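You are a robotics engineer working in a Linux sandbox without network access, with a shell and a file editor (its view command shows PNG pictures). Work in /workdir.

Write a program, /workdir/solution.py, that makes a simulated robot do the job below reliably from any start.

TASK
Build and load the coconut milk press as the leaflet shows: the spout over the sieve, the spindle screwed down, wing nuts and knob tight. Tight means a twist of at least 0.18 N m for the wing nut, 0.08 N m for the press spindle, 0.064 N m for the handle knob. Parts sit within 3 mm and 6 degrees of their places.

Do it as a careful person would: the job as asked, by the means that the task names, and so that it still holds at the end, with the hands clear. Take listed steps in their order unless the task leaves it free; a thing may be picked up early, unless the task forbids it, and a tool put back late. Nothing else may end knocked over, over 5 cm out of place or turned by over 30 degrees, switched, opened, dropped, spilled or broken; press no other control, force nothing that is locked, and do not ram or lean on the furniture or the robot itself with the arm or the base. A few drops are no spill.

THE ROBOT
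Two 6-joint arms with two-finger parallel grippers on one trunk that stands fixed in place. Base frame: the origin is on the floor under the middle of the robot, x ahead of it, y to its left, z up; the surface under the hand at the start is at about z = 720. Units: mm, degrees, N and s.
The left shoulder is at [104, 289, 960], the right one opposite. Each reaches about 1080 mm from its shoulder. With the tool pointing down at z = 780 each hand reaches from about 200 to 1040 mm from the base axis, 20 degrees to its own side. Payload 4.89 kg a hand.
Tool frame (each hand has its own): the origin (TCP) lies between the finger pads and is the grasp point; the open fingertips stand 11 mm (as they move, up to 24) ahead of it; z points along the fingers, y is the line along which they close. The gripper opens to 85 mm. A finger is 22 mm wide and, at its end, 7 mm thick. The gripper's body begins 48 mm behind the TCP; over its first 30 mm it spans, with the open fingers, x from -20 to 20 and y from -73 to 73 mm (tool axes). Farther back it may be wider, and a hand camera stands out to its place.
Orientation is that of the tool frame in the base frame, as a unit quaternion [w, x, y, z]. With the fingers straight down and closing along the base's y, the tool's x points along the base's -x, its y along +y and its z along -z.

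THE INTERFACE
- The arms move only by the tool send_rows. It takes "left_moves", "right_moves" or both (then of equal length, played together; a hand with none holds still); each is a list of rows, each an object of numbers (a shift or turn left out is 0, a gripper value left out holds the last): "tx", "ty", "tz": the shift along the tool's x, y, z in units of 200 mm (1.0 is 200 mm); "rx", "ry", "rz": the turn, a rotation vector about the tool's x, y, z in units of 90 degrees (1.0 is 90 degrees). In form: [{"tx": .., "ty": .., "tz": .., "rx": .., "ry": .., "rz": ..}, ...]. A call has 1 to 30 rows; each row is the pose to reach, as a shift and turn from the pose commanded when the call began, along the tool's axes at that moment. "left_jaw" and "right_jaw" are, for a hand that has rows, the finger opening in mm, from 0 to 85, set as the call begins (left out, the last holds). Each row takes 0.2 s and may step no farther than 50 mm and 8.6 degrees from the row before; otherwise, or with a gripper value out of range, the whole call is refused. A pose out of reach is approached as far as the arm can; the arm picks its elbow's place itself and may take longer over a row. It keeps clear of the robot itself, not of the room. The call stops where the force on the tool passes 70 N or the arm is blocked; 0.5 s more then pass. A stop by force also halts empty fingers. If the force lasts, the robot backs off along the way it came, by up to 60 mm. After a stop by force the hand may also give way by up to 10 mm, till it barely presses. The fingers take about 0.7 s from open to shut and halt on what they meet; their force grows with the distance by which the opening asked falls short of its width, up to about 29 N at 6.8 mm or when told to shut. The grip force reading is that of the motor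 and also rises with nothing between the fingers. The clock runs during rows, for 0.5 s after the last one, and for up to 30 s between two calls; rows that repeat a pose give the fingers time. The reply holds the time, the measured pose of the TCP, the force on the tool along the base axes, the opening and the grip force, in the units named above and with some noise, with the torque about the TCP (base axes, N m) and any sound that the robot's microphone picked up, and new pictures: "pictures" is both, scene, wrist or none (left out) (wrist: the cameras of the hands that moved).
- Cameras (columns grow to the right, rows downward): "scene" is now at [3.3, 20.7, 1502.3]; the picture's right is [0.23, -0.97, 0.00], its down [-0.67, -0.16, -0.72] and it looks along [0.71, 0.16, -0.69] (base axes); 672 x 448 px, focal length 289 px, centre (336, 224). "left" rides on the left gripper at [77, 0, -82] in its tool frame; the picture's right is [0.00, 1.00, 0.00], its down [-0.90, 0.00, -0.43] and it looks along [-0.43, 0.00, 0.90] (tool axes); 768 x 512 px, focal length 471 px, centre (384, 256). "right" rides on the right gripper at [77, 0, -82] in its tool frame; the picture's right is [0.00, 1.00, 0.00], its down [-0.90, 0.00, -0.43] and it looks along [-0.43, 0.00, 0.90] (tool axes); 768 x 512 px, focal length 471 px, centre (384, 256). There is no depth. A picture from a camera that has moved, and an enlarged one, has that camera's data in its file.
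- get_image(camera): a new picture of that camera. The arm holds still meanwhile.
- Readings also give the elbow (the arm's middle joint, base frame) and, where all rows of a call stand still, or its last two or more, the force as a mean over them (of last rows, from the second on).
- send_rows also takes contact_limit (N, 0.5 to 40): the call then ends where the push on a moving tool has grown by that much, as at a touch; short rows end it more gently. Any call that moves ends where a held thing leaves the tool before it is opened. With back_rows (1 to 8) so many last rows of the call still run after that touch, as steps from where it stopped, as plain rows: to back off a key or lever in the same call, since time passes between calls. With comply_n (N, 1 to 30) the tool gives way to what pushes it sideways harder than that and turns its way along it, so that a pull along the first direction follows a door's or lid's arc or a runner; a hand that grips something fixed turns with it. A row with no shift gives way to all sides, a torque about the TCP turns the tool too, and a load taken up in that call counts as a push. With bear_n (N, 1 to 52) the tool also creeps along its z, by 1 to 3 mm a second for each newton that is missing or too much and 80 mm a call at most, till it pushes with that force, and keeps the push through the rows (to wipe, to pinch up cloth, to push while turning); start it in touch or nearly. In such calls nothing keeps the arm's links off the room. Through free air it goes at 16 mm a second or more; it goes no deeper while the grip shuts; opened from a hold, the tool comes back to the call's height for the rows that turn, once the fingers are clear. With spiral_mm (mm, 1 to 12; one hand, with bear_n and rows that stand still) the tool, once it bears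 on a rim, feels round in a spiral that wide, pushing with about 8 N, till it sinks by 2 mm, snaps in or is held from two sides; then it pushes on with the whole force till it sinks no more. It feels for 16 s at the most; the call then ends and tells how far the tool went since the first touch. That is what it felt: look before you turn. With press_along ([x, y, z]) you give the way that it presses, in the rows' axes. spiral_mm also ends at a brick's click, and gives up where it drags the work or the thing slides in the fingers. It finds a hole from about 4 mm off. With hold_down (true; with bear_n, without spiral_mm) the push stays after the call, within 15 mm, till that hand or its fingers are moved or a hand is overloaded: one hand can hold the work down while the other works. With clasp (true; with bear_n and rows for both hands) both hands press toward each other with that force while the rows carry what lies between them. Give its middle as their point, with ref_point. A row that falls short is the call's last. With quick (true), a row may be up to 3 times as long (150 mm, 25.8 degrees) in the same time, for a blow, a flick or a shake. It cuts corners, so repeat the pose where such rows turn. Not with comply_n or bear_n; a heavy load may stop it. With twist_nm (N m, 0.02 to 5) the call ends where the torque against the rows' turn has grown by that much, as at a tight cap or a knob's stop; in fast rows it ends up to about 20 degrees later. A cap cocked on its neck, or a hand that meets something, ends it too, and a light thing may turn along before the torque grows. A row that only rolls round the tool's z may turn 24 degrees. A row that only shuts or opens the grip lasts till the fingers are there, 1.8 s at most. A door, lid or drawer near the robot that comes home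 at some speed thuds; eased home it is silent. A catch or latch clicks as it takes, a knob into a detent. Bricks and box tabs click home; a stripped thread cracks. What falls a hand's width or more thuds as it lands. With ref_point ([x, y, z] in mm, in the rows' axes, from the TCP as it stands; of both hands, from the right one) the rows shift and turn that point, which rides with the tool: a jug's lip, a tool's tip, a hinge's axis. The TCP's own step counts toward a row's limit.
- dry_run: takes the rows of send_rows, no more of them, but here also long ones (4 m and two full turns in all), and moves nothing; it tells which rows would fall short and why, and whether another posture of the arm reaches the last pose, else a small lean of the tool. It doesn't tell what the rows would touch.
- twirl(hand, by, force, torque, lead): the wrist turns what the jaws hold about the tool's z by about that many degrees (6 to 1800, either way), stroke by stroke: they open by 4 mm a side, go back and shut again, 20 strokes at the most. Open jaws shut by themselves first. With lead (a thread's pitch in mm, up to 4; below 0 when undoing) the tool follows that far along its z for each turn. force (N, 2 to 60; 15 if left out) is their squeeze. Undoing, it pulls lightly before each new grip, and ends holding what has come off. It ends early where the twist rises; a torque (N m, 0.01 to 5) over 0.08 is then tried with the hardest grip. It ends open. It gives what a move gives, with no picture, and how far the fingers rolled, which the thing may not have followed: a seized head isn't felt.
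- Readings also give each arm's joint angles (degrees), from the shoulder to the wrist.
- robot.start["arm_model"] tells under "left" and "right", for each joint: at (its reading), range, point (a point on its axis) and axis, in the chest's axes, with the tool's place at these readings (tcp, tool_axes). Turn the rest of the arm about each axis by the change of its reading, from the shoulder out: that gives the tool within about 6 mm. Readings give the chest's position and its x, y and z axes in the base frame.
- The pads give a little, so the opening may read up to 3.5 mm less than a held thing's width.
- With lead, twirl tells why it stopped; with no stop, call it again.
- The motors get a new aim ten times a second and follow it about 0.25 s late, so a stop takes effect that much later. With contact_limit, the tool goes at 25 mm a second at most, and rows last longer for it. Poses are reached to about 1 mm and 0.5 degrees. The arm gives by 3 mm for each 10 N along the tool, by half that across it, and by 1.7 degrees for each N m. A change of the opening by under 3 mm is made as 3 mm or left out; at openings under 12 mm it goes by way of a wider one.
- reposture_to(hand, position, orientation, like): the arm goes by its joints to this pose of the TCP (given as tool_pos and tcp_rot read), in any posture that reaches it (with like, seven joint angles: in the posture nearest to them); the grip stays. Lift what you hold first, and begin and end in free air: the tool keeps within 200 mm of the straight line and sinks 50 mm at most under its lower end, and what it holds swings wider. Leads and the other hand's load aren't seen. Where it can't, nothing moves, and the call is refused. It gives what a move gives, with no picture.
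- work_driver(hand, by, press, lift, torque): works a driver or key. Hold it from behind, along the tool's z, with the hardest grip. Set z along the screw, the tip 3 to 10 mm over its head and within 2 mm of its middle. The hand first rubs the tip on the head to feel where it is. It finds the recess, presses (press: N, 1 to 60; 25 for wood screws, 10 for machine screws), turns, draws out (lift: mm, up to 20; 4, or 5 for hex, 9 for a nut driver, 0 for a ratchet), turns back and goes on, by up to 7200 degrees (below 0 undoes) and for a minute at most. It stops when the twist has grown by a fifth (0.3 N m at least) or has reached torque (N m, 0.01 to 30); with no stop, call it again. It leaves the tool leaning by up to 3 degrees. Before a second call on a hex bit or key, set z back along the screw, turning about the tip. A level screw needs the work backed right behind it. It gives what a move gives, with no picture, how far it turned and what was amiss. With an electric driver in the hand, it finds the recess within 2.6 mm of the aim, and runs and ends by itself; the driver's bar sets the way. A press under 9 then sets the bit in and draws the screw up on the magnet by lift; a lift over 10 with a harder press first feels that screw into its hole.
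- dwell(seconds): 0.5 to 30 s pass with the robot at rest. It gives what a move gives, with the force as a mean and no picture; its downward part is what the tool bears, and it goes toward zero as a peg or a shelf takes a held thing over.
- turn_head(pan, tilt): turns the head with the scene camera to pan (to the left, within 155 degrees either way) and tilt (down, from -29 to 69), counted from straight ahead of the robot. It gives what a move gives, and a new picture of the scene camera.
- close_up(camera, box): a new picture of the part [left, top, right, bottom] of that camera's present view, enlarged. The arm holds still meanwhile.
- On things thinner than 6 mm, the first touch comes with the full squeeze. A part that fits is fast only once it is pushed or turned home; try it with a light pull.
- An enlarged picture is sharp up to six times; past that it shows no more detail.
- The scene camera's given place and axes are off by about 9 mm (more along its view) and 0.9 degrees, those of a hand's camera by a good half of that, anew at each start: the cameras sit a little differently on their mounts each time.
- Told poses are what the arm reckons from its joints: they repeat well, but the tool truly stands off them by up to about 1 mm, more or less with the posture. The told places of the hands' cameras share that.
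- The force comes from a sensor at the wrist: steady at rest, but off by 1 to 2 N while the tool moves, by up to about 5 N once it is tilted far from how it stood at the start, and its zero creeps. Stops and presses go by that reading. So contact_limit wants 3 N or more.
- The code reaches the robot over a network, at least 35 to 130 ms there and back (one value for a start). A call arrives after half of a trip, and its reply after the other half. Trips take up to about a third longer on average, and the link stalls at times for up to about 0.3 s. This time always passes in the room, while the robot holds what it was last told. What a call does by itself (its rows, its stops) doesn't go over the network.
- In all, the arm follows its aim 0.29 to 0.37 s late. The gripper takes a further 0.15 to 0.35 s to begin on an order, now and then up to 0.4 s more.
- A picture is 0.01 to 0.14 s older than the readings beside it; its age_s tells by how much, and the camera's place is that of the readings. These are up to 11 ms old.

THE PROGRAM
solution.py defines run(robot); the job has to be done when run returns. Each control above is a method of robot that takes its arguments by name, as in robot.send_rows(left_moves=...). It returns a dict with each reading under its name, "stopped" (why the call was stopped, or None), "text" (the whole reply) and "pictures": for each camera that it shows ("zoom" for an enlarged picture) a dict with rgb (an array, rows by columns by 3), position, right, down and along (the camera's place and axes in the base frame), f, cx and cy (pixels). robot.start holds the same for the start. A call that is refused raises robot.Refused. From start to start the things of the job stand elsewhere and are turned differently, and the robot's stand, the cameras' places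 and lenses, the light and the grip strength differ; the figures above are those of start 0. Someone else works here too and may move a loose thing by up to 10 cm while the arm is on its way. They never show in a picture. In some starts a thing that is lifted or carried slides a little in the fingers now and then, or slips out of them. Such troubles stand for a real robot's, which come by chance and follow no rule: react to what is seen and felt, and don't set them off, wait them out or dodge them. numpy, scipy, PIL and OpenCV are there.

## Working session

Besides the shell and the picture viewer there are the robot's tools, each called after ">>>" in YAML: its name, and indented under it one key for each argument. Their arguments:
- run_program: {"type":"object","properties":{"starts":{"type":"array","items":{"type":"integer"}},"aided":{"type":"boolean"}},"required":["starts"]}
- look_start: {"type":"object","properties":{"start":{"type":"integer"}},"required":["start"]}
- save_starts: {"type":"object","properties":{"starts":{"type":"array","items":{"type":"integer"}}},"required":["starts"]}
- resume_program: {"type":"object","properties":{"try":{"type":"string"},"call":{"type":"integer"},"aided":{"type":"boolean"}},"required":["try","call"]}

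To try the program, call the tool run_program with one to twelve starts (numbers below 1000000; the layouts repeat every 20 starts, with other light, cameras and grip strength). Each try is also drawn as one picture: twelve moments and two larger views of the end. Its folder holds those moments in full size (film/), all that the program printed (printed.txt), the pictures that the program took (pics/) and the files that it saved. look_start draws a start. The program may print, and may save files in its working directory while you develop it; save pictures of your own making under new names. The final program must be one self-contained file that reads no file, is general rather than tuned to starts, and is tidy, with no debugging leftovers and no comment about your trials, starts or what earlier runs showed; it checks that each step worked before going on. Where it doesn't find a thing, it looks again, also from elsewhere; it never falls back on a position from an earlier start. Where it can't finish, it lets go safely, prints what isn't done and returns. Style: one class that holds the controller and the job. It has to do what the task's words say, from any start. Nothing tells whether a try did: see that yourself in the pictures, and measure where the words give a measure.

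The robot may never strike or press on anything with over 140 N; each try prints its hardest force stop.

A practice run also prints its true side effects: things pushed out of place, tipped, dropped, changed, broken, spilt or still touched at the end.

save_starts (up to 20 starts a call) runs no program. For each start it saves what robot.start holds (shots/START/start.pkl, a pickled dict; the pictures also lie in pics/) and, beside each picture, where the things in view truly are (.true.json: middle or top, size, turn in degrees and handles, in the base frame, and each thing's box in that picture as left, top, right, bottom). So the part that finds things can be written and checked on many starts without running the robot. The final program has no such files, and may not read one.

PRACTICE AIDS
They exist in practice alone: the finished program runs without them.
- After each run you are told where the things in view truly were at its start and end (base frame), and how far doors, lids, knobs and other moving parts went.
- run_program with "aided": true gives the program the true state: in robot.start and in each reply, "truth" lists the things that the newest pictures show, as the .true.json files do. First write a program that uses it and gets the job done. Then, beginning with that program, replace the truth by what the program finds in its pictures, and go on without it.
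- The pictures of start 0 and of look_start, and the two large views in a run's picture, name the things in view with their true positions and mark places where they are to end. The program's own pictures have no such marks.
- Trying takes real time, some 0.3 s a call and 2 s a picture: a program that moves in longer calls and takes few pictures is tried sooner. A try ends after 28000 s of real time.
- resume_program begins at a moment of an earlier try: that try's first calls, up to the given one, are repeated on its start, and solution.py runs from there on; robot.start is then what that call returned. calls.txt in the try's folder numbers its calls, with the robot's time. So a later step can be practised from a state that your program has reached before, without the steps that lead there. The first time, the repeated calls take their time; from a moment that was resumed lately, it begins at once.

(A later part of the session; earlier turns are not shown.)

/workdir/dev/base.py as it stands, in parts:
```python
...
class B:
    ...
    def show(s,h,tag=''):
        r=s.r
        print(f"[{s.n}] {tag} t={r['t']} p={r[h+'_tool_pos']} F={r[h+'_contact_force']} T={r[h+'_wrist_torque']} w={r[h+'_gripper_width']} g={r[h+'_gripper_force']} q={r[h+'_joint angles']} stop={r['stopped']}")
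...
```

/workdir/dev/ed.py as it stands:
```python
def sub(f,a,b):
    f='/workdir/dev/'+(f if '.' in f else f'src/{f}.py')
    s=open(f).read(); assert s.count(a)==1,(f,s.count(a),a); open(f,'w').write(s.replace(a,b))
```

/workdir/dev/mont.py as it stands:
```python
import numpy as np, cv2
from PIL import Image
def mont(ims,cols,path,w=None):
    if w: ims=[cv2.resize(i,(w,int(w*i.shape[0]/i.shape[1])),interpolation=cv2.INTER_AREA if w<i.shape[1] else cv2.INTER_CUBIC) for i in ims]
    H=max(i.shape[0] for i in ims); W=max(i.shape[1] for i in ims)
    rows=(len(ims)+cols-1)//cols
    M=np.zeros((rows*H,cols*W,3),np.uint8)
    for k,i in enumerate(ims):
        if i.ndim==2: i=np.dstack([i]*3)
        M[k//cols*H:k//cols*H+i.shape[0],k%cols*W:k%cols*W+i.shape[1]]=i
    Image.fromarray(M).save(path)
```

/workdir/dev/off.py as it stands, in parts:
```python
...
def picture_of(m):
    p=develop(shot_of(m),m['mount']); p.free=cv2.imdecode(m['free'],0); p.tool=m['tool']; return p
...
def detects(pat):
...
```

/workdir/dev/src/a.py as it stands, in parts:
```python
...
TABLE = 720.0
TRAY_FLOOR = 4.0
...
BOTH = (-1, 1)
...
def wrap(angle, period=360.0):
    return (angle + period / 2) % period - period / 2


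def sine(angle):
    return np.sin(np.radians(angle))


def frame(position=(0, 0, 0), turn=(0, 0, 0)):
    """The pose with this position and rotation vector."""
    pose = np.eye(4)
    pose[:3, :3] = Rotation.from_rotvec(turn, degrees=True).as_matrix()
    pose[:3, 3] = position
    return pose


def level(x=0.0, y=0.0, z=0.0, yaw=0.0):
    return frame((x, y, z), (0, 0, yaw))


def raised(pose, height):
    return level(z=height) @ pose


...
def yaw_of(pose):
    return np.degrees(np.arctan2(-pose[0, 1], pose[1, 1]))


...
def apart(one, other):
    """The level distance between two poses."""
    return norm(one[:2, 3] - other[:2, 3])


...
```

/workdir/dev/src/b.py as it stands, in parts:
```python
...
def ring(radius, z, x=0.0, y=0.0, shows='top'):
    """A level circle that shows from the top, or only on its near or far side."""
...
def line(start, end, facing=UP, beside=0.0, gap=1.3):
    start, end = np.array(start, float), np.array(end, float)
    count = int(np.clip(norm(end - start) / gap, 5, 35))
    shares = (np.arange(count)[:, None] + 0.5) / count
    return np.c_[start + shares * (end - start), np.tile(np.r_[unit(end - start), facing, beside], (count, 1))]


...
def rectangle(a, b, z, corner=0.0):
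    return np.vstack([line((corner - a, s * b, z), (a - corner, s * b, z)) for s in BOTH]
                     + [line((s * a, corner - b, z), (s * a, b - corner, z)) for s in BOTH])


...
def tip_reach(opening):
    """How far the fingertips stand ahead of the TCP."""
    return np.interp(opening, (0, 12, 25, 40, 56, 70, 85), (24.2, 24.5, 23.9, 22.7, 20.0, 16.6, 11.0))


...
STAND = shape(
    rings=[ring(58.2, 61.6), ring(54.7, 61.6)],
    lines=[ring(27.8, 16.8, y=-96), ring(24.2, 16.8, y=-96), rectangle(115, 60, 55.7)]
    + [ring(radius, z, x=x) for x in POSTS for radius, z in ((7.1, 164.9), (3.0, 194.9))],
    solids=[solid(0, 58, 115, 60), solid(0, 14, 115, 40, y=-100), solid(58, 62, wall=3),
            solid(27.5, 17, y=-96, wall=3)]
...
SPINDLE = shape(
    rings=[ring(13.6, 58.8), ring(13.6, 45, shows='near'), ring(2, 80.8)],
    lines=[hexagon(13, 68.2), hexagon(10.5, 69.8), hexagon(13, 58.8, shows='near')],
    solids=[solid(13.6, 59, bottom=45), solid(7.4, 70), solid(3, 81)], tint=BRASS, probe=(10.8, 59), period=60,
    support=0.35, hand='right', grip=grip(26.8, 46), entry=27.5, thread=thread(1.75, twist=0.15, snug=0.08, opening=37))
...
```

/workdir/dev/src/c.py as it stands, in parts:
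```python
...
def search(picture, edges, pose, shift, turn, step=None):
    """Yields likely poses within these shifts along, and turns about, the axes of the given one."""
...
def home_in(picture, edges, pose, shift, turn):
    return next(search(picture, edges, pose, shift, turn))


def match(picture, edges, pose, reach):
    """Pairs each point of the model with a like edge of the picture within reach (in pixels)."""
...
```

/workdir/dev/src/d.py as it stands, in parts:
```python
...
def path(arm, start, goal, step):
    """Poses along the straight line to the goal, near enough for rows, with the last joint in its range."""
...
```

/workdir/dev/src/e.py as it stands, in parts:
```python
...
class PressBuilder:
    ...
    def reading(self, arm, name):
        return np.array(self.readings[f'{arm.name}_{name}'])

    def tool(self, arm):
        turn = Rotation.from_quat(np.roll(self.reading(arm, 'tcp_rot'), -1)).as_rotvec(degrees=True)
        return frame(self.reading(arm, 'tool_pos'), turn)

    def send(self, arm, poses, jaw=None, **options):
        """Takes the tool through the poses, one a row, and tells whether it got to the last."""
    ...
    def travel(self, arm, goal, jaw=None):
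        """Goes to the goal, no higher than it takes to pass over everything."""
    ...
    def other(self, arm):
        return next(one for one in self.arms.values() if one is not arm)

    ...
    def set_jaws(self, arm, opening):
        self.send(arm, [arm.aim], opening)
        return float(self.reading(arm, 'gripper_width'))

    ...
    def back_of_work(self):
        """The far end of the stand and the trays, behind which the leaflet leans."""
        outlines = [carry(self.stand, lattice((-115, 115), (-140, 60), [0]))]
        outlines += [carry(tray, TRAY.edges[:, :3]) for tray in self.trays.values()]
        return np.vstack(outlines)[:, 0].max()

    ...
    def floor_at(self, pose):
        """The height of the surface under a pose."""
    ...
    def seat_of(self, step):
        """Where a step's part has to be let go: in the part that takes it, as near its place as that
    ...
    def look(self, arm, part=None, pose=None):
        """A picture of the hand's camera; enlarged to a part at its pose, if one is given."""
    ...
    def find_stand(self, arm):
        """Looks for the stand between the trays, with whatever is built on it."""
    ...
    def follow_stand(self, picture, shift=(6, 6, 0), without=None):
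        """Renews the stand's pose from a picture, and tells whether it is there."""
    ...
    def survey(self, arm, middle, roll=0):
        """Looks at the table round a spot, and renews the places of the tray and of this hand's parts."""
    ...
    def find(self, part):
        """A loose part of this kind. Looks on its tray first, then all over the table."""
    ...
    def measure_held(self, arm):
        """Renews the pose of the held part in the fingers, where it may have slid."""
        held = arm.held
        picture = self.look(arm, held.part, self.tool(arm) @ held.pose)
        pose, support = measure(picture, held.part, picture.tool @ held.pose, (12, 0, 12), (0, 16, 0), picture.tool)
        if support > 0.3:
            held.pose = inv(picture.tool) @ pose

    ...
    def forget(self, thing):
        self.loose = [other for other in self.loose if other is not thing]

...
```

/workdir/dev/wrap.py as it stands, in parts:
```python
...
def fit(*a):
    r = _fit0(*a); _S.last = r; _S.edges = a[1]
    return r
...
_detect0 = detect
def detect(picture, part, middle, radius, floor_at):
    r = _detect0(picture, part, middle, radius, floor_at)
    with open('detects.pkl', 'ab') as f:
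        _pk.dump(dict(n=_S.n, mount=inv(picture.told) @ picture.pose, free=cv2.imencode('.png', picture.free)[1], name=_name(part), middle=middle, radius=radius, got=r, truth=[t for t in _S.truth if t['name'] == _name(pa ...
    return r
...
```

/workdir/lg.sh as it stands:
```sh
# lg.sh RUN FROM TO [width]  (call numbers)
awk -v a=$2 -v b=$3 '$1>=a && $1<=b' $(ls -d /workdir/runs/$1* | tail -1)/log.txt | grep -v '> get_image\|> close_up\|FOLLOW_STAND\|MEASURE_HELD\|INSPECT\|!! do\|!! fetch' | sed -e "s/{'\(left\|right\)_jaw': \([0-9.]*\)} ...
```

```bash
cd /workdir/dev; cat ed.py; python3 - <<'E'
from ed import sub
sub('c','''def detect(picture, part, middle, radius, floor_at):
    """The poses of all things of a kind that stand within radius of middle, the surest first."""''',
'''def detect(picture, part, middle, radius, floor_at, doubt=0.0):
    """The poses of all things of a kind that stand within radius of middle, the surest first. doubt tells
    how far the camera's place may be off."""''')
sub('c','''            pose[2, 3] = floor_at(pose)
            guesses = itertools.islice(search(picture, part.edges, pose, (3, 3, 0), (0, 0, part.period / 2)), 5)
            fits = (fit(picture, part.edges, guess, (2, 2, 0, 0, 0, 3 if part.period else 0)) for guess in guesses)
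''','''            pose[2, 3] = floor_at(pose)
            if doubt:
                pose = home_in(picture, part.rings, pose, (doubt / 2, doubt / 2, doubt), (0, 0, 0))
            guesses = itertools.islice(search(picture, part.edges, pose, (3, 3, 0), (0, 0, part.period / 2)), 5)
            spread = (2, 2, doubt / 4, doubt / 40, doubt / 40, 3 if part.period else 0)
            fits = (fit(picture, part.edges, guess, spread) for guess in guesses)
''')
sub('b','''    lines=[ring(27.8, 16.8, y=-96), ring(24.2, 16.8, y=-96), rectangle(115, 60, 55.7)]
''','''    lines=[ring(27.8, 16.8, y=-96), ring(24.2, 16.8, y=-96), rectangle(115, 60, 55.7)]
    + [line((-112, -139.3, 12.6), (112, -139.3, 12.6))] + [line((s * 115, -137, 12.6), (s * 115, -66, 12.6)) for s in BOTH]
''')
E
sed -i 's/def detect(picture, part, middle, radius, floor_at):/def detect(picture, part, middle, radius, floor_at, doubt=0.0):/; s/r = _detect0(picture, part, middle, radius, floor_at)/r = _detect0(picture, part, middle, radius, floor_at, doubt)/' wrap.py
cat > t_sd.py <<'E'
exec(open('/workdir/dev/off.py').read())
seen=set()
for pat in sys.argv[1].split(','):
  for m in detects(pat):
    if m['name']!='press stand' or (m['n']>12 and m['run'].endswith('52')): continue
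    p=picture_of(m); t=time.time()
    r=detect(p,STAND,m['middle'],220,lambda pose:TABLE,20)
    out=[]
    for q in r[:2]:
        T=m['trues'][0] if m['trues'] else np.eye(4)
        out.append('%s yaw %.1f sup %.2f'%((q[:3,3]-T[:3,3]).round(1),wrap(yaw_of(q)-yaw_of(T)),match(p,STAND.edges,q,1.3).support))
    print(m['id'],len(m['got']),out,'%.1fs'%(time.time()-t))
E
python3 t_sd.py 030,028
```

```text
def sub(f,a,b):
    f='/workdir/dev/'+(f if '.' in f else f'src/{f}.py')
    s=open(f).read(); assert s.count(a)==1,(f,s.count(a),a); open(f,'w').write(s.replace(a,b))
030/40:5 3 ['[  5.  -10.5   6.6] yaw -0.0 sup 0.82', '[  5.  -10.5   6.6] yaw -0.0 sup 0.82'] 1.3s
030/47:5 0 ['[ 2.   6.1 -6.8] yaw 0.2 sup 0.80', '[ 2.   6.1 -6.8] yaw 0.2 sup 0.80'] 1.3s
030/47:7 0 ['[ 7.8 -6.2 -7.1] yaw 0.3 sup 0.77', '[ 7.8 -6.1 -7.1] yaw 0.3 sup 0.77'] 1.3s
030/47:9 0 ['[-4.3  3.4 -7. ] yaw 0.2 sup 0.79', '[-4.3  3.5 -7. ] yaw 0.2 sup 0.79'] 1.3s
030/47:11 2 ['[ 8.5  2.1 -7.9] yaw 0.3 sup 0.79', '[ 8.5  2.1 -7.8] yaw 0.3 sup 0.79'] 1.2s
030/48:5 3 ['[ 9.7  2.8 -0.1] yaw 0.9 sup 0.76', '[ 9.7  2.8 -0.1] yaw 0.9 sup 0.76'] 1.2s
030/49:5 2 ['[-9.1  1.  -2.2] yaw 0.4 sup 0.81', '[-9.1  1.  -2.2] yaw 0.4 sup 0.81'] 1.3s
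030/52:5 0 ['[  1.4   7.3 -13.9] yaw 0.3 sup 0.79', '[  1.5   7.4 -14. ] yaw 0.3 sup 0.79'] 1.2s
030/52:7 0 ['[  6.9  -2.6 -13.6] yaw 0.2 sup 0.83', '[  6.9  -2.6 -13.6] yaw 0.3 sup 0.83'] 1.3s
030/52:9 0 ['[ -2.8   7.  -15.4] yaw 0.3 sup 0.71', '[ -2.8   7.  -15.4] yaw 0.3 sup 0.71'] 1.2s
030/52:11 0 ['[  5.6   3.4 -14.9] yaw 0.2 sup 0.81', '[  5.5   3.4 -14.8] yaw 0.2 sup 0.81'] 1.2s
030/58:5 0 ['[-6.8  1.1  8.6] yaw 0.3 sup 0.70', '[-4.2  2.4  5.1] yaw 0.0 sup 0.55'] 1.3s
030/58:7 1 ['[-0.5  3.9 11. ] yaw -0.0 sup 0.80'] 1.2s
030/58:49 2 ['[0.2 0.9 0.8] yaw 0.6 sup 0.73', '[ 1.   1.1 -0.1] yaw 0.6 sup 0.71'] 1.3s
030/58:54 2 ['[0.4 1.  0.1] yaw 0.5 sup 0.72', '[ 3.7  1.5 -4.3] yaw 0.6 sup 0.60'] 1.3s
030/58:101 2 ['[ 3.3  1.3 -3.2] yaw 0.5 sup 0.63', '[ 3.7  1.6 -6. ] yaw 0.4 sup 0.59'] 1.3s
030/58:106 2 ['[0.3 0.8 0.7] yaw 0.5 sup 0.73', '[0.4 0.9 0.5] yaw 0.5 sup 0.73'] 1.3s
030/58:133 2 ['[0.2 1.  0.6] yaw 0.6 sup 0.73', '[0.4 1.  0.3] yaw 0.5 sup 0.72'] 1.3s
030/58:138 2 ['[  4.3   0.2 -12.4] yaw 0.2 sup 0.61', '[ 3.4 -1.  -4.2] yaw 0.3 sup 0.59'] 1.2s
030/58:161 2 ['[ 2.8  1.3 -2.6] yaw 0.6 sup 0.61', '[  4.1   0.4 -12.1] yaw 0.3 sup 0.60'] 1.2s
030/58:166 2 ['[ 1.2  0.9 -0.2] yaw 0.5 sup 0.70', '[  4.5   0.5 -11.8] yaw 0.3 sup 0.59'] 1.1s
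030/58:190 2 ['[ 0.8  0.9 -0. ] yaw 0.6 sup 0.71', '[0.2 0.7 1.2] yaw 0.6 sup 0.71'] 1.2s
030/58:195 2 ['[0.1 0.9 0.3] yaw 0.6 sup 0.71', '[ 1.1  1.  -0.5] yaw 0.6 sup 0.68'] 1.1s
030/58:219 2 ['[0.3 1.  0.2] yaw 0.6 sup 0.72', '[0.3 1.  0.1] yaw 0.5 sup 0.72'] 1.1s
030/58:224 2 ['[0.5 1.  0.2] yaw 0.5 sup 0.73', '[ 1.8  1.  -0.5] yaw 0.6 sup 0.68'] 1.2s
030/58:247 2 ['[ 3.7  1.2 -3.5] yaw 0.6 sup 0.61', '[  5.4   0.4 -13.8] yaw 0.4 sup 0.54'] 1.2s
030/58:252 2 ['[ 3.8  1.6 -4.3] yaw 0.5 sup 0.60', '[ 3.8  1.6 -4.3] yaw 0.5 sup 0.60'] 1.2s
028/21:5 2 ['[-2.2  3.8 -4.8] yaw 0.0 sup 0.83', '[-2.2  3.8 -4.8] yaw 0.0 sup 0.83'] 1.2s
028/23:5 2 ['[-3.2 -1.8  1.9] yaw 0.1 sup 0.84', '[-3.2 -1.8  1.9] yaw 0.1 sup 0.84'] 1.2s
028/33:5 3 ['[-7.6  2.1 -4.2] yaw -0.7 sup 0.77', '[-7.6  2.1 -4.2] yaw -0.7 sup 0.77'] 1.2s
```

```bash
cd /workdir; cat runs/030_start49/printed.txt; grep -n "DO \|!!" runs/030_start49/log.txt | cut -c1-120 | head -60
```

```text
second wing nut: it does not go into its place
second wing nut: the fingers did not close on it
handle knob: no hand can get at it
The press is built and loaded.
48:  30   53.4 DO catch beaker
86:  51   83.3 DO milk sieve
126:  74  117.5 DO drip pan
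168:  99  155.9 DO strainer dish
203: 117  184.9 DO press cylinder
243: 140  222.6 DO coconut bundle
284: 164  258.3 DO plunger
327: 189  303.9 DO cross beam
368: 213  346.0 DO first wing nut
496: 312  527.0 DO second wing nut
584: 382  624.5   !! put_in it does not go into its place
585: 382  624.5  !! do it does not go into its place
598: 389  638.0 DO second wing nut
615: 399  654.9    !! pick_up the fingers did not close on it
616: 399  654.9   !! fetch the fingers did not close on it
617: 399  654.9  !! do the fingers did not close on it
620: 400  657.4 DO second wing nut
752: 509  844.3 DO press spindle
891: 624 1104.9 DO turning handle
940: 656 1156.0 DO handle knob
948: 658 1161.3   !! fetch no hand can get at it
949: 658 1161.3  !! do no hand can get at it
951: 658 1161.3 DO handle knob
```

```bash
cd /workdir; bash lg.sh 030_start49 312 425 150; bash lg.sh 030_start49 656 668 260
```

```text
 312 527.0 measure wing nut exp (867.2 93.4 901.3 y177.4) got (867.1 93.7 901.3 y-155.6) sup 0.79 TRUE (868.0 93.0 901.0 y-156.0)
 312 527.0 DO second wing nut
 312 527.0 FETCH second wing nut
 312 527.0 SURVEY right
 312 527.0 PARK left
 313 531.7 > l 14 jaw85.0 [559.1 560.1 1079.5] j7=-31 w=85.1 F[0.1 -0.7 -1.3] T[0.09 0.01 0.01] 
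 314 534.4 > r 9 jaw85.0 [765.6 -282.2 1032.0] j7=-0 w=85.1 F[-0.1 0.0 0.1] T[0.00 0.00 0.03] 
 315 534.4 loose knob (794.1 -203.4 724.0 y-0.0) nut (684.4 -298.2 724.0 y-50.1) spindle (801.5 -196.6 724.0 y-26.0) handle (825.9 -376.2 724.0 y0.8) 
 315 534.4 PICK_UP wing nut
 316 539.2 > r 9 jaw26.7 [692.6 -308.3 806.1] j7=34 w=26.5 F[-0.6 0.0 2.4] T[-0.14 -0.16 -0.02] 
 317 539.2 measure wing nut exp (684.4 -298.2 724.0 y-50.1) got (684.3 -298.3 724.0 y-50.8) sup 0.87 TRUE (683.0 -298.0 724.0 y-51.0)
 318 540.9 > r 2 [691.7 -306.9 776.6] j7=34 w=26.5 F[-0.4 0.3 2.4] T[-0.17 -0.14 -0.01] 
 319 543.4 > r 9 cl4 [692.1 -307.9 752.3] j7=34 w=26.5 F[-0.9 0.5 2.7] T[-0.20 -0.23 -0.03] 
 320 544.5 > r 2 cl4 [692.1 -307.9 752.4] j7=34 w=26.5 F[-1.1 0.4 2.6] T[-0.18 -0.24 -0.04] 
 321 545.6 > r 2 cl4 [691.2 -307.2 752.5] j7=34 w=26.5 F[-0.6 0.2 2.1] T[-0.14 -0.15 -0.03] 
 322 546.7 > r 2 cl4 [692.1 -307.8 751.4] j7=34 w=26.5 F[-0.7 0.5 2.3] T[-0.19 -0.17 0.00] 
 323 548.2 > r 1 jaw0.0 [692.1 -307.8 751.5] j7=34 w=16.7 F[-0.6 0.2 2.7] T[-0.16 -0.19 -0.02] 
 324 550.2 > r 6 cl9 [691.6 -307.7 779.4] j7=34 w=16.7 F[-0.2 -0.2 1.9] T[-0.11 -0.13 -0.03] 
 324 550.2 PUT_IN right second wing nut
 325 553.6 > r 9 [879.6 -93.0 966.9] j7=73 w=16.7 F[-1.2 0.4 0.8] T[-0.10 -0.14 -0.07] 
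 326 553.6 measure wing nut exp (876.1 -80.8 939.7 y-72.3 t0.5) got (876.5 -80.8 939.7 y-72.9 t0.5) sup 0.86 TRUE (875.0 -81.0 940.0 y-73.0)
 326 553.6 held [-6.2 0.3 29.3] [-0.7 144.1 -0.2]
 327 553.6 stand True (872.7 5.3 719.2 y-87.3) sup 0.70 TRUE (872.0 4.4 720.0 y-88.0)
 328 556.3 > r 2 [879.8 -94.0 948.3] j7=72 w=16.7 F[-1.2 0.6 1.9] T[-0.20 -0.17 -0.07] 
 329 557.4 > r 2 cl4 [881.0 -93.8 944.3] j7=72 w=16.7 F[-1.5 1.0 1.7] T[-0.24 -0.20 -0.09] 
 330 558.5 > r 2 cl4 [880.0 -95.0 944.5] j7=72 w=16.7 F[-1.3 0.5 1.7] T[-0.16 -0.18 -0.08] 
 331 559.6 > r 2 cl4 [880.7 -93.9 944.4] j7=72 w=16.7 F[-1.3 0.4 1.6] T[-0.15 -0.18 -0.08] 
 332 560.7 > r 2 cl4 [879.8 -93.8 944.2] j7=72 w=16.7 F[-0.8 0.6 1.8] T[-0.20 -0.13 -0.04] 
 333 562.9 > r 10 cl4 [880.9 -98.2 940.8] j7=72 w=4.0 F[-2.8 -5.9 8.9] T[-0.19 -0.14 -0.06] STOP row 8 touch
 334 564.4 > r 8 cl4 [880.9 -98.1 940.9] j7=72 w=4.0 F[-2.4 0.2 2.5] T[-0.19 -0.18 -0.08] STOP row 5 touch
 335 565.5 > r 2 cl4 [881.1 -98.1 940.9] j7=72 w=4.0 F[-0.5 0.2 1.0] T[-0.17 -0.19 -0.10] STOP row 2 touch
 336 566.5 > r 8 cl4 [881.1 -98.0 940.9] j7=72 w=4.0 F[-1.2 0.0 1.8] T[-0.20 -0.19 -0.06] STOP row 2 touch
 337 567.7 > r 3 cl4 [881.2 -98.0 940.9] j7=72 w=4.0 F[-1.4 0.2 1.1] T[-0.21 -0.21 -0.08] STOP row 3 touch
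 338 568.8 > r 8 cl4 [881.2 -97.9 940.9] j7=72 w=4.0 F[-1.9 -0.1 2.1] T[-0.24 -0.20 -0.07] STOP row 2 touch
 339 570.0 > r 3 cl4 [881.1 -97.9 940.9] j7=72 w=4.0 F[-1.5 -0.7 1.4] T[-0.14 -0.12 -0.07] STOP row 3 touch
 340 571.0 > r 8 cl4 [881.1 -97.9 940.9] j7=72 w=4.0 F[-1.5 -0.6 1.4] T[-0.16 -0.14 -0.06] STOP row 2 touch
 341 572.1 > r 2 cl4 [881.1 -97.6 941.2] j7=72 w=4.0 F[-0.7 0.6 1.7] T[-0.16 -0.11 -0.03] STOP row 2 touch
 342 573.2 > r 8 cl4 [881.1 -97.4 941.3] j7=72 w=4.0 F[-1.2 -0.3 1.2] T[-0.12 -0.17 -0.09] STOP row 2 touch
 343 574.4 > r 2 cl4 [880.8 -97.4 942.5] j7=72 w=4.0 F[-1.3 -0.2 1.7] T[-0.18 -0.21 -0.10] STOP row 2 touch
 344 575.6 > r 9 cl4 [880.8 -97.3 942.3] j7=72 w=4.0 F[-0.8 -2.7 1.2] T[-0.21 -0.17 -0.07] STOP row 3 touch
 345 576.6 > r 2 cl4 [880.5 -97.2 942.8] j7=72 w=4.0 F[-1.0 -0.5 1.6] T[-0.14 -0.18 -0.09] STOP row 2 touch
 346 577.8 > r 9 cl4 [880.7 -97.1 942.5] j7=72 w=4.0 F[-1.1 -2.2 1.7] T[-0.29 -0.14 -0.04] STOP row 3 touch
 347 579.1 > r 3 cl9 [880.7 -95.2 954.2] j7=72 w=4.0 F[-1.6 0.5 1.2] T[-0.11 -0.21 -0.11] 
 348 580.2 > r 2 [879.9 -93.8 966.8] j7=72 w=4.0 F[-1.1 0.2 1.4] T[-0.13 -0.15 -0.08] 
 349 580.2 measure wing nut exp (876.9 -81.7 939.4 y-72.3 t0.2) got (875.6 -78.1 939.4 y-70.8 t0.2) sup 0.63 TRUE (875.0 -79.0 933.0 y-71.0) tilt 2
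 349 580.2 held [-3.1 0.2 31.6] [1.3 144.1 0.4]
 350 580.2 stand True (872.7 5.4 719.0 y-87.3) sup 0.67 TRUE (871.9 5.1 720.0 y-87.0)
 351 582.0 > r 2 [881.4 -97.7 947.8] j7=73 w=4.0 F[-1.5 1.2 2.2] T[-0.19 -0.13 -0.06] 
 352 583.2 > r 2 cl4 [881.1 -97.6 947.6] j7=74 w=4.0 F[-1.8 1.1 2.1] T[-0.18 -0.14 -0.07] STOP row 2 touch
 353 584.7 > r 12 cl4 [880.8 -97.6 947.1] j7=74 w=4.0 F[-2.1 0.5 1.0] T[-0.10 -0.12 -0.07] STOP row 5 touch
 354 585.8 > r 2 cl4 [884.2 -98.5 949.5] j7=74 w=4.0 F[-1.4 1.0 1.1] T[-0.18 -0.19 -0.09] 
 355 586.9 > r 2 cl4 [882.4 -97.5 950.0] j7=74 w=4.0 F[-1.3 0.5 1.7] T[-0.18 -0.17 -0.08] 
 356 588.0 > r 2 cl4 [882.5 -98.0 949.4] j7=74 w=4.0 F[-1.2 0.7 1.5] T[-0.18 -0.16 -0.07] 
 357 589.1 > r 2 cl4 [883.9 -97.8 949.3] j7=74 w=4.0 F[-1.4 0.9 1.6] T[-0.22 -0.18 -0.08] 
 358 590.9 > r 13 cl4 [882.7 -97.7 948.4] j7=74 w=4.0 F[-1.6 0.4 2.3] T[-0.17 -0.19 -0.08] STOP row 5 touch
 359 592.4 > r 13 cl4 [882.6 -97.8 948.4] j7=74 w=4.0 F[-1.4 0.7 2.8] T[-0.18 -0.21 -0.10] STOP row 4 touch
 360 593.5 > r 2 cl4 [881.3 -96.7 950.3] j7=74 w=4.0 F[-1.2 0.5 1.7] T[-0.16 -0.17 -0.08] 
 361 594.6 > r 2 cl4 [882.3 -96.1 950.8] j7=74 w=4.0 F[-1.4 0.7 1.3] T[-0.17 -0.18 -0.07] 
 362 595.7 > r 2 cl4 [882.3 -96.4 951.0] j7=74 w=4.0 F[-1.6 0.5 1.3] T[-0.14 -0.20 -0.11] 
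 363 597.6 > r 15 cl4 [882.3 -96.1 948.1] j7=74 w=4.0 F[-1.5 0.4 2.6] T[-0.16 -0.18 -0.09] STOP row 7 touch
 364 599.1 > r 13 cl4 [882.2 -96.2 948.0] j7=74 w=4.0 F[-1.0 0.7 3.0] T[-0.18 -0.16 -0.07] STOP row 4 touch
 365 600.3 > r 2 cl4 [880.8 -96.7 950.6] j7=73 w=4.0 F[-1.4 0.4 1.5] T[-0.14 -0.18 -0.10] 
 366 601.4 > r 2 cl4 [879.7 -96.4 950.2] j7=74 w=4.0 F[-1.0 0.7 1.4] T[-0.17 -0.15 -0.06] 
 367 602.5 > r 2 cl4 [880.4 -96.5 951.3] j7=74 w=4.0 F[-0.9 0.6 1.6] T[-0.16 -0.12 -0.05] 
 368 604.5 > r 15 cl4 [880.6 -96.4 947.3] j7=74 w=4.0 F[-1.6 0.5 1.6] T[-0.19 -0.23 -0.11] STOP row 7 touch
 369 606.4 > r 12 cl4 [880.6 -97.8 941.0] j7=74 w=4.0 F[-1.6 -2.2 0.2] T[-0.25 -0.27 -0.11] STOP row 7 touch
 370 607.8 > r 8 cl4 [880.6 -97.8 941.0] j7=74 w=4.0 F[-1.4 -2.2 2.1] T[-0.23 -0.20 -0.06] STOP row 4 touch
 371 608.9 > r 2 cl4 [880.4 -97.5 941.2] j7=74 w=4.0 F[-1.8 1.0 1.9] T[-0.23 -0.23 -0.10] STOP row 2 touch
 372 610.5 > r 8 cl4 [880.2 -97.8 941.0] j7=74 w=4.0 F[-1.1 0.7 2.3] T[-0.24 -0.19 -0.08] STOP row 5 touch
 373 611.6 > r 2 cl4 [880.1 -98.9 943.2] j7=73 w=4.0 F[-1.2 3.1 1.0] T[-0.17 -0.18 -0.08] 
 374 612.7 > r 2 cl4 [880.1 -99.0 943.8] j7=74 w=4.0 F[-1.2 3.2 1.0] T[-0.09 -0.20 -0.11] 
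 375 614.4 > r 2 cl4 [880.3 -98.9 944.2] j7=74 w=4.0 F[-1.5 3.3 2.4] T[-0.07 -0.22 -0.11] 
 376 616.0 > r 10 cl4 [880.1 -98.6 942.0] j7=74 w=4.0 F[-1.7 3.7 1.5] T[-0.08 -0.22 -0.14] STOP row 5 touch
 377 617.7 > r 9 cl4 [880.4 -98.6 941.1] j7=74 w=4.0 F[-1.5 3.7 1.5] T[-0.10 -0.21 -0.10] STOP row 5 touch
 378 619.2 > r 8 cl4 [880.3 -98.6 941.1] j7=74 w=4.0 F[-1.1 4.0 1.7] T[-0.07 -0.15 -0.08] STOP row 4 touch
 379 620.3 > r 2 cl4 [880.9 -98.6 942.1] j7=74 w=4.0 F[-1.5 1.2 1.3] T[-0.16 -0.14 -0.05] STOP row 2 touch
 380 621.8 > r 9 cl4 [881.0 -98.3 941.2] j7=74 w=4.0 F[-5.0 0.7 1.5] T[-0.09 -0.09 -0.05] STOP row 4 touch
 381 623.2 > r 8 cl4 [881.0 -98.3 941.2] j7=74 w=4.0 F[-4.6 0.8 2.1] T[-0.14 -0.04 -0.01] STOP row 4 touch
 382 624.5 > r 3 cl9 [882.2 -99.8 952.6] j7=74 w=4.0 F[-1.5 0.3 1.2] T[-0.11 -0.20 -0.11] 
 382 624.5 !! put_in it does not go into its place
 382 624.5 CLEAR_HANDS
 382 624.5 SET_DOWN right
 383 628.3 > r 15 [693.3 -310.6 781.6] j7=35 w=4.0 F[-0.8 -0.1 2.7] T[-0.14 -0.22 -0.05] 
 384 628.3 measure wing nut exp (683.8 -297.6 754.1 y-50.7 t0.1) got (684.3 -298.3 754.1 y-50.5 t0.1) sup 0.62 TRUE (683.0 -298.0 749.0 y-51.0) tilt 1
 384 628.3 held [-3.7 0.2 31.1] [1.5 144.1 0.5]
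 385 629.9 > r 2 [693.2 -310.9 779.4] j7=36 w=4.0 F[-1.1 -0.1 2.8] T[-0.17 -0.26 -0.08] 
 386 632.0 > r 12 cl4 [694.0 -309.6 756.7] j7=35 w=4.0 F[-0.6 0.4 3.6] T[-0.22 -0.22 0.00] STOP row 8 touch
 387 633.3 > r 1 jaw26.7 [694.0 -309.5 756.7] j7=35 w=26.8 F[-0.6 0.5 3.0] T[-0.22 -0.22 0.00] 
 388 635.5 > r 7 cl9 [693.6 -310.5 790.3] j7=35 w=26.8 F[-1.2 0.1 1.6] T[-0.09 -0.21 -0.08] 
 389 638.0 > r 9 cl9 [693.7 -310.4 830.5] j7=35 w=26.8 F[-1.1 0.3 1.8] T[-0.11 -0.21 -0.05] 
 389 638.0 DO second wing nut
 389 638.0 FETCH second wing nut
 389 638.0 SURVEY right
 390 640.6 > r 9 jaw85.0 [765.7 -284.8 1031.8] j7=-0 w=84.8 F[-0.8 0.4 0.8] T[-0.07 -0.10 0.01] 
 391 640.6 loose knob (794.1 -203.4 724.0 y-0.0) nut (685.0 -296.6 724.0 y-33.3) spindle (801.6 -196.4 724.0 y-19.9) handle (825.9 -376.2 724.0 y0.1) 
 391 640.6 PICK_UP wing nut
 392 644.9 > r 7 jaw26.7 [692.3 -300.4 806.7] j7=26 w=26.8 F[0.1 0.4 2.1] T[-0.10 -0.08 0.03] 
 393 644.9 measure wing nut exp (685.0 -296.6 724.0 y-33.3) got (685.0 -296.8 724.0 y-51.1) sup 0.84 TRUE (684.0 -297.0 724.0 y-51.0)
 394 647.4 > r 4 jaw26.7 [692.4 -306.1 806.3] j7=35 w=26.8 F[-0.7 0.8 2.6] T[-0.23 -0.22 0.00] 
 395 647.4 measure wing nut exp (685.0 -296.8 724.0 y-51.1) got (684.8 -297.0 724.0 y-51.0) sup 0.87 TRUE (684.0 -297.0 724.0 y-51.0)
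 396 649.1 > r 2 [692.2 -306.1 776.6] j7=35 w=26.8 F[-0.5 0.2 3.0] T[-0.18 -0.21 -0.01] 
 397 651.6 > r 9 cl4 [692.3 -306.4 752.4] j7=35 w=26.8 F[-0.9 0.6 2.8] T[-0.23 -0.23 -0.01] 
 398 653.1 > r 1 jaw0.0 [693.4 -307.5 755.0] j7=35 w=4.0 F[0.3 -1.9 8.4] T[-0.09 -0.06 0.03] 
 399 654.9 > r 1 jaw26.7 [693.4 -307.4 755.0] j7=35 w=26.8 F[-0.7 0.8 2.3] T[-0.20 -0.19 0.02] 
 399 654.9 !! pick_up the fingers did not close on it
 399 654.9 CLEAR_HANDS
 400 657.4 > r 9 cl9 [692.0 -306.3 792.4] j7=35 w=26.8 F[-0.9 0.4 2.0] T[-0.15 -0.19 -0.02] 
 400 657.4 DO second wing nut
 400 657.4 FETCH second wing nut
 400 657.4 SURVEY right
 401 659.9 > r 9 jaw85.0 [766.2 -283.6 1031.4] j7=-0 w=84.8 F[-0.5 0.3 0.0] T[-0.03 -0.08 0.01] 
 402 659.9 loose knob (794.1 -203.4 724.0 y-0.0) nut (682.6 -292.4 724.0 y-50.8) spindle (801.9 -196.3 724.0 y-26.2) handle (826.1 -376.2 724.0 y0.7) 
 402 659.9 PICK_UP wing nut
 403 664.4 > r 9 jaw26.7 [688.8 -301.1 805.9] j7=38 w=26.5 F[-0.7 0.6 2.4] T[-0.17 -0.18 0.01] 
 404 664.4 measure wing nut exp (682.6 -292.4 724.0 y-50.8) got (682.4 -292.6 724.0 y-51.1) sup 0.88 TRUE (681.0 -293.0 724.0 y-51.0)
 405 666.2 > r 2 [689.2 -300.4 778.6] j7=38 w=26.5 F[-1.1 0.6 2.4] T[-0.18 -0.23 -0.02] 
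 406 668.7 > r 9 cl4 [688.9 -300.3 751.8] j7=38 w=26.5 F[-1.0 0.1 2.2] T[-0.10 -0.22 -0.03] 
 407 670.0 > r 1 jaw0.0 [688.9 -300.3 751.8] j7=38 w=16.7 F[-1.0 0.3 2.3] T[-0.12 -0.22 -0.03] 
 408 671.9 > r 6 cl9 [688.7 -300.3 780.1] j7=38 w=16.7 F[-1.2 0.3 1.7] T[-0.12 -0.23 -0.05] 
 408 671.9 PUT_IN right second wing nut
 409 674.5 > r 9 [881.2 -93.1 967.7] j7=76 w=16.7 F[-1.4 0.5 1.2] T[-0.14 -0.19 -0.07] 
 410 674.5 measure wing nut exp (878.1 -82.9 940.3 y-72.4 t0.3) got (878.4 -82.8 940.3 y-72.4 t0.3) sup 0.86 TRUE (878.0 -83.0 940.0 y-72.0)
 410 674.5 held [-5.0 0.3 29.1] [0.1 150.2 -0.3]
 411 674.5 stand True (872.6 5.4 719.3 y-87.3) sup 0.65 TRUE (871.9 5.1 720.0 y-87.0)
 412 676.4 > r 2 [878.7 -92.2 948.8] j7=76 w=16.7 F[-1.6 1.1 1.5] T[-0.21 -0.23 -0.07] 
 413 677.5 > r 2 cl4 [880.2 -92.5 944.7] j7=76 w=16.7 F[-1.3 1.0 1.1] T[-0.17 -0.17 -0.05] 
 414 678.6 > r 2 cl4 [879.3 -92.6 944.8] j7=75 w=16.7 F[-1.3 0.9 1.0] T[-0.16 -0.18 -0.05] 
 415 679.7 > r 2 cl4 [880.1 -91.2 944.7] j7=76 w=16.7 F[-1.5 0.6 1.6] T[-0.15 -0.21 -0.07] 
 416 680.8 > r 2 cl4 [879.1 -92.3 944.7] j7=76 w=16.7 F[-1.7 1.1 1.1] T[-0.20 -0.23 -0.09] 
 417 683.2 > r 10 cl4 [879.1 -92.9 936.2] j7=76 w=16.7 F[-1.7 0.9 1.7] T[-0.19 -0.25 -0.09] STOP row 9 touch
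 418 684.5 > r 1 jaw26.7 [880.0 -92.3 936.5] j7=76 w=26.8 F[-1.6 0.6 1.9] T[-0.18 -0.24 -0.07] 
 419 687.4 > r 11 cl9 [879.2 -92.2 989.8] j7=76 w=26.8 F[-1.3 0.7 1.0] T[-0.12 -0.18 -0.06] 
 419 687.4 CHECK right second wing nut
 420 687.4 stand True (872.6 5.3 719.2 y-87.3) sup 0.67 TRUE (871.9 5.1 720.0 y-87.0)
 421 687.4 measure wing nut exp (876.8 -82.6 907.7 y-72.3) got (876.4 -82.9 907.7 y-72.9) sup 0.89 TRUE (876.0 -83.0 908.0 y-72.0)
 421 687.4 SCREW_DOWN right second wing nut
 422 695.1 > r 24 jaw48.0 [874.3 -84.1 972.1] j7=-94 w=48.1 F[-0.5 0.3 0.4] T[-0.04 -0.08 0.03] 
 423 698.2 > r 12 cl4 [874.9 -83.5 928.9] j7=-93 w=48.1 F[-0.8 0.6 0.5] T[-0.07 -0.11 0.02] 
 424 699.3 > r 2 cl4 [875.7 -83.4 929.2] j7=-94 w=48.1 F[-0.8 0.7 0.1] T[-0.09 -0.12 0.02] 
 425 700.2 > r 1 [875.7 -83.3 929.3] j7=-94 w=48.1 F[-0.6 0.5 0.0] T[-0.06 -0.10 0.01] 
 656 1156.0 measure turning handle exp (873.1 6.2 922.5 y-140.9) got (873.2 6.4 922.5 y-140.8) sup 0.86 TRUE (872.0 6.0 923.0 y39.0)
 656 1156.0 DO handle knob
 656 1156.0 FETCH handle knob
 656 1156.0 SURVEY right
 657 1161.3 > r 19 jaw85.0 [766.1 -282.8 1031.2] j7=-0 w=85.1 F[-1.0 0.9 0.8] T[-0.12 -0.14 0.02] 
 658 1161.3 loose knob (794.1 -203.4 724.0 y-0.0) tray (808.9 -281.9 720.0 y-87.7)
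 658 1161.3 PICK_UP handle knob
 658 1161.3 PICK_UP handle knob
 658 1161.3 CLEAR_HANDS
 658 1161.3 DO handle knob
 658 1161.3 FETCH handle knob
 658 1161.3 SURVEY right
 659 1165.5 > r 2 jaw85.0 [766.2 -283.6 1031.2] j7=-0 w=85.1 F[-0.9 0.3 0.6] T[-0.03 -0.12 0.02] 
 660 1165.5 loose tray (809.0 -282.2 720.0 y-87.7)
 660 1165.5 SURVEY right
 661 1170.7 > r 18 jaw85.0 [840.8 -253.3 1031.5] j7=142 w=85.1 F[-0.9 0.7 0.9] T[-0.10 -0.13 0.02] 
 662 1170.7 loose knob (673.3 -461.4 720.0 y-0.0) tray (809.7 -282.9 720.0 y-88.1)
 662 1170.7 PICK_UP handle knob
 663 1176.1 > r 12 jaw35.4 [676.5 -467.3 798.7] j7=37 w=35.3 F[-0.8 0.8 1.7] T[-0.14 -0.14 0.02] 
 664 1176.1 measure handle knob exp (673.3 -461.4 720.0 y-0.0) got (673.7 -461.0 720.0 y-0.0) sup 0.81 TRUE (673.0 -461.0 720.0 y-47.0)
 665 1177.7 > r 2 [676.6 -466.3 770.4] j7=37 w=35.3 F[-1.4 0.5 1.7] T[-0.09 -0.20 0.00] 
 666 1180.0 > r 8 cl4 [677.0 -466.3 748.0] j7=38 w=35.3 F[-0.9 1.2 2.6] T[-0.24 -0.17 0.04] 
 667 1181.3 > r 1 jaw0.0 [676.9 -466.2 748.1] j7=38 w=25.2 F[-1.1 0.6 2.6] T[-0.16 -0.20 0.02] 
 668 1183.2 > r 6 cl9 [676.8 -466.3 775.9] j7=38 w=25.2 F[-1.1 0.7 1.2] T[-0.12 -0.17 -0.01] 
 668 1183.2 PUT_IN right handle knob
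```

```bash
cd /workdir/dev; python3 - <<'E'
from ed import sub
sub('b','''    """The tool's pose over a stance of a grip, leaning about its closing line."""
    height = way.tips + 11 * abs(sine(lean)) + 4 * sine(90 - lean)
    return frame((0, 0, height), (0, 180 - lean, 0)) @ level(z=4 - tip_reach(way.width))
''','''    """The tool's pose over a stance of a grip, leaning about its closing line. On a round body the pads
    bear near their lower corners, so that they keep a good length of it."""
    corner = np.clip(lean / 4, -7, 7) if way.width > 12 else 0.0
    height = way.tips + (11 - abs(corner)) * abs(sine(lean)) + 4 * sine(90 - lean)
    return frame((0, 0, height), (0, 180 - lean, 0)) @ level(-corner, 0, 4 - tip_reach(way.width))
''')
sub('b','thread(1.0, twist=0.12, snug=0.08, opening=36)','thread(1.0, twist=0.1, snug=0.08, opening=36)')
sub('c','''    """The poses of all things of a kind that stand within radius of middle, the surest first. doubt tells
    how far the camera's place may be off."""''','''    """The things of a kind that stand within radius of middle, the surest first. doubt tells how far the
    camera's place may be off."""''')
sub('c','''    return [pose for pose, support in sorted(found, key=lambda one: -one[1]) if support >= part.support]
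''','''    return [Record(part=part, pose=pose, margin=support - part.support)
            for pose, support in sorted(found, key=lambda one: -one[1]) if support >= part.support]
''')
sub('d','''mount=np.eye(4), held=None, parked=False)''','''mount=np.eye(4), doubt=20.0,
                  held=None, parked=False)''')
sub('e','''        self.refuted = []   # things that seemed to lie somewhere, but did not at a closer look
''','''        self.refuted = []   # things that seemed to lie somewhere, but did not at a closer look
        self.astray = None  # a loose thing that has missed its seat on the stand
''')
sub('e','''            if arm.held and self.reading(arm, 'gripper_width') < arm.held.way.squeeze + 1.2:
                arm.held = None
                raise RuntimeError('it slipped out of the fingers')
            if stopped:
                return False
        return True
''','''            if arm.held:
                self.watch_grip(arm)
            if stopped:
                return False
        return True

    def watch_grip(self, arm):
        before, arm.held.width = arm.held.width, self.reading(arm, 'gripper_width')
        if arm.held.width < arm.held.way.squeeze + 1.2:
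            arm.held = None
            raise RuntimeError('it slipped out of the fingers')
        if abs(arm.held.width - before) > 3:
            raise RuntimeError('it has shifted in the fingers')
''')
sub('e','''        for _ in range(4):
            arm.aim = self.tool(arm)
            slow = min(gently, arm.aim[2, 3] - goal[2, 3])
            poses = path(arm, arm.aim, goal, 5)
            if slow > 1.5:
                poses = path(arm, arm.aim, raised(goal, slow), 5) + path(arm, raised(goal, slow), goal, 1.5)
            if not self.send(arm, poses + [goal], contact_limit=4) or apart(self.tool(arm), goal) < 0.35:
''','''        for _ in range(3):
            arm.aim = self.tool(arm)
            slow = min(gently, arm.aim[2, 3] - goal[2, 3])
            poses = path(arm, arm.aim, goal, 5)
            if slow > 1.5:
                poses = path(arm, arm.aim, raised(goal, slow), 5) + path(arm, raised(goal, slow), goal, 1.2)
            if not self.send(arm, poses + [goal], contact_limit=4) or apart(self.tool(arm), goal) < 0.6:
''')
sub('e','''            for pose in detect(picture, STAND, middle, 220, lambda pose: TABLE):
                self.stand = pose
                if self.follow_stand(picture, (12, 12, 12)):
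''','''            for thing in detect(picture, STAND, middle, 220, lambda pose: TABLE, arm.doubt):
                self.stand = thing.pose
                if self.follow_stand(picture, (12, 12, arm.doubt)):
''')
sub('e','(24, 24, 18), (0, 0, 3)','(24, 24, 21), (0, 0, 3)')
sub('e','self.stand, arm.mount = pose, mount\n','self.stand, arm.mount, arm.doubt = pose, mount, 0.0\n')
sub('e','''        """Looks at the table round a spot, and renews the places of the tray and of this hand's parts."""''',
'''        """Looks at the table round a spot, renews the places of the tray and of this hand's parts, and gives
        those that show. Of two things that seem to be in one place, the surer one counts."""''')
sub('e','''        for part in {id(part): part for part in wanted}.values():
            found, false = [], [thing.pose for thing in self.refuted if thing.part is part]
            for pose in detect(picture, part, level(*middle[:2, 3], TABLE + 2), 290, self.floor_at):
                new = all(apart(pose, one) > 15 for one in found) and all(apart(pose, one) > 5 for one in false)
                if new and pose[0, 3] < self.back_of_work() + 20:
                    found.append(pose)
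            if found:
                self.loose = [thing for thing in self.loose if thing.part is not part]
                self.loose += [Record(part=part, pose=pose) for pose in found[:sum(one is part for one in wanted)]]
            if found and part is SPINDLE:
                self.holder = found[0]
''','''        seen, found = [], []
        for part in {id(part): part for part in wanted}.values():
            seen += detect(picture, part, level(*middle[:2, 3], TABLE + 2), 290, self.floor_at)
        for thing in sorted(seen, key=lambda thing: -thing.margin):
            missing = len(kind(found, thing.part)) < sum(part is thing.part for part in wanted)
            false = any(apart(thing.pose, other.pose) < 5 for other in kind(self.refuted, thing.part))
            taken = any(apart(thing.pose, other.pose) < thing.part.core + other.part.core - 4 for other in found)
            if missing and not false and not taken and thing.pose[0, 3] < self.back_of_work() + 20:
                found.append(thing)
        self.loose = found + [thing for thing in self.loose if not kind(found, thing.part)]
        if self.holder is None and kind(found, SPINDLE):
            self.holder = kind(found, SPINDLE)[0].pose
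        return found
''')
sub('e','''            self.survey(arm, middle, roll)
            things = [thing for thing in self.loose if thing.part is part]
            if things:
                return things[0]
''','''            for thing in kind(self.survey(arm, middle, roll), part):
                return thing
''')
sub('b','''height=solids[:, 8].max(),
''','''height=solids[:, 8].max(),
                            core=solids[0, 4] + solids[0, 5],
''')
sub('b','''def thread(pitch, twist, snug, opening):''','''def kind(things, part):
    return [thing for thing in things if thing.part is part]


def thread(pitch, twist, snug, opening):''')
sub('e','''        if abs(self.set_jaws(arm, way.squeeze) - way.width) > 2.5:
            self.set_jaws(arm, way.open)
            raise RuntimeError('the fingers did not close on it')
        arm.held = Record(part=part, way=way, pose=inv(tool) @ thing.pose, source=thing.pose)
''','''        width = self.set_jaws(arm, way.squeeze)
        if abs(width - way.width) > 2.5:
            self.set_jaws(arm, way.open)
            raise RuntimeError('the fingers did not close on it')
        arm.held = Record(part=part, way=way, width=width, pose=inv(tool) @ thing.pose, source=thing.pose)
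''')
sub('e','''        astray = [thing for thing in self.loose if thing.part is part and self.floor_at(thing.pose) > TABLE + TRAY_FLOOR]
        thing = astray[0] if astray else self.find(part)
''','''        thing, self.astray = self.astray or self.find(part), None
''')
sub('e','''        if not taken:
            self.forget(thing)
            raise''','''        if not taken:
            self.refuted.append(thing)
            raise''')
sub('e','''            del self.built[step.name]
            self.loose += [Record(part=part, pose=seen)] if seen is not None else []
''','''            del self.built[step.name]
            if seen is not None:
                self.astray = Record(part=part, pose=seen)
                self.loose.append(self.astray)
''')
sub('e','''    def put_in(self, arm, step, turn):''','''    def hover(self, arm, step, turn):
        self.travel(arm, raised(self.seat_of(step) @ turn @ inv(arm.held.pose), step.part.entry + 25))
        self.measure_held(arm)

    def put_in(self, arm, step, turn):''')
sub('e','''            for _ in range(2):
                self.travel(arm, raised(self.seat_of(step) @ turn @ inv(held.pose), part.entry + 25))
                self.measure_held(arm)
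                if self.follow_stand(self.look(arm)):
                    break
                self.find_stand(arm)
            else:
                raise RuntimeError('the stand does not show from over its place')
''','''            self.hover(arm, step, turn)
            if not self.follow_stand(self.look(arm)):
                self.find_stand(arm)
                self.hover(arm, step, turn)
''')
E
grep -n "got=r" wrap.py | head; python3 - <<'E'
import re
s=open('/workdir/dev/wrap.py').read()
s=s.replace("middle=middle, radius=radius, got=r,","middle=middle, radius=radius, got=[t.pose for t in r], margins=[t.margin for t in r],")
open('/workdir/dev/wrap.py','w').write(s)
E
cat t_plan.py | head -40; grep -h "w=" /workdir/runs/030_start48/log.txt | awk '{for(i=1;i<=NF;i++) if($i ~ /^w=/) print $i}' | uniq -c | head -70 | tr '\n' ' '
```

```text
60:        _pk.dump(dict(n=_S.n, mount=inv(picture.told) @ picture.pose, free=cv2.imencode('.png', picture.free)[1], name=_name(part), edges=part.edges, expected=expected, a=a, k=k, got=r, truth=[t for t in _S.truth if t['name'] == _name(part)], tool=picture.tool), f)
66:        _pk.dump(dict(n=_S.n, mount=inv(picture.told) @ picture.pose, free=cv2.imencode('.png', picture.free)[1], name=_name(part), middle=middle, radius=radius, got=r, truth=[t for t in _S.truth if t['name'] == _name(part)], tool=picture.tool, trays=dict(_S.B.trays), stand=_S.B.stand), f)
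import time,pickle,sys,glob,json
exec(''.join(open(f'/workdir/dev/src/{k}.py').read() for k in 'abcde'))
NM={'catch beaker':BEAKER,'milk sieve':SIEVE,'drip pan':PAN,'strainer dish':DISH,'press cylinder':CYLINDER,'coconut bundle':BUNDLE,'wooden plunger':PLUNGER,'cross beam':BEAM,'turning handle':HANDLE,'wing nut':NUT,'press spindle':SPINDLE,'handle knob':KNOB}
def truth(s):
    T={}
    for f in glob.glob(f'/workdir/shots/{s}/pics/*.true.json'):
        t=json.load(open(f)); t=t['things'] if isinstance(t,dict) else t
        for x in t: T[x['name'],tuple(x['centre']) if x['name']=='wing nut' else 0]=x
    f=glob.glob(f'/workdir/runs/02[23]_start{s+20}/log.pkl')
    if f:
        for e in pickle.load(open(f[0],'rb')):
            for x in e['truth']: T.setdefault((x['name'],tuple(x['centre']) if x['name']=='wing nut' else 0),x)
    return list(T.values())
def tp(t):
    P=level(*t['centre'][:2],724 if t['foot_top_z'][0]>722 else 720,t['yaw'])
    return P@level(0,{'drip pan':17,'press stand':40}.get(t['name'],0))
def world(s):
    B=PressBuilder(Record(start=pickle.load(open(f'/workdir/shots/{s}/start.pkl','rb'))))
    for t in truth(s):
        if t['name']=='press stand': B.stand=tp(t)
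        elif 'tray' in t['name'] and 'teal' in t['name']: B.trays['left' if 'press' in t['name'] else 'right']=level(*t['centre'][:2],720,t['yaw'])
        elif t['name'] in NM: B.loose.append(Record(part=NM[t['name']],pose=tp(t)))
        if t['name']=='press spindle': B.holder=tp(t)
    if 'right' not in B.trays: B.trays['right']=level(*B.holder[:2,3],720,yaw_of(B.holder))@level(85,5)
    return B
if __name__=='__main__':
  for s in [int(a) for a in sys.argv[1:]] or range(20):
    B=world(s); out=[]; t0=time.time()
    for st in STEPS:
        part=st.part; th=[t for t in B.loose if t.part is part]
        turns=[level(yaw=y) for y in range(0,360,60 if part is HANDLE else 15 if part is NUT else part.period or 15)]
        txt=st.name.split()[-1][:4]+':'
        if th:
            th=th[0]; places=[B.seat_of(st)@t for t in turns]
            for arm in (B.arms[part.hand],B.other(B.arms[part.hand])):
                pl=plan_carry(arm,part,part.grip,th.pose,places,B.obstacles(th))
                if pl: break
            if pl:
                h=pl[0]; txt+=('' if arm.name==part.hand else arm.name[0].upper())+'%d'%round(-np.degrees(np.arcsin(h[2,0])))+('o' if part is BEAM and abs(h[0,3])>30 else '')
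            else:
     17 w=85.1       6 w=64.3       2 w=54.4       7 w=53.6       2 w=64.8       1 w=85.1       6 w=68.5       2 w=57.6       2 w=57.3       5 w=56.8       2 w=68.0       1 w=85.1       4 w=14.4       7 w=3.5       2 w=14.1       5 w=85.1       6 w=80.8       3 w=85.1       6 w=82.4      11 w=72.3       2 w=82.9       1 w=85.1       3 w=66.4       7 w=55.7       2 w=65.9       3 w=84.8       1 w=85.1       3 w=31.7       6 w=22.1       2 w=31.7       1 w=85.1       6 w=40.3      25 w=30.1       2 w=39.7       1 w=85.1       3 w=26.9      23 w=16.8       2 w=26.9       1 w=85.1       1 w=84.8       6 w=48.0       2 w=17.3       1 w=16.8       2 w=48.3       3 w=16.8       2 w=48.3       2 w=16.8       2 w=48.3       1 w=16.8       1 w=16.3       2 w=48.3       1 w=16.3       1 w=16.0       2 w=48.0       2 w=15.7       2 w=48.0       2 w=15.7       1 w=48.0       1 w=47.7       2 w=15.7       2 w=48.0       2 w=15.7       2 w=48.0       2 w=15.7       1 w=48.0       1 w=47.7       2 w=15.7       2 w=48.0       2 w=15.7       1 w=48.0 
```

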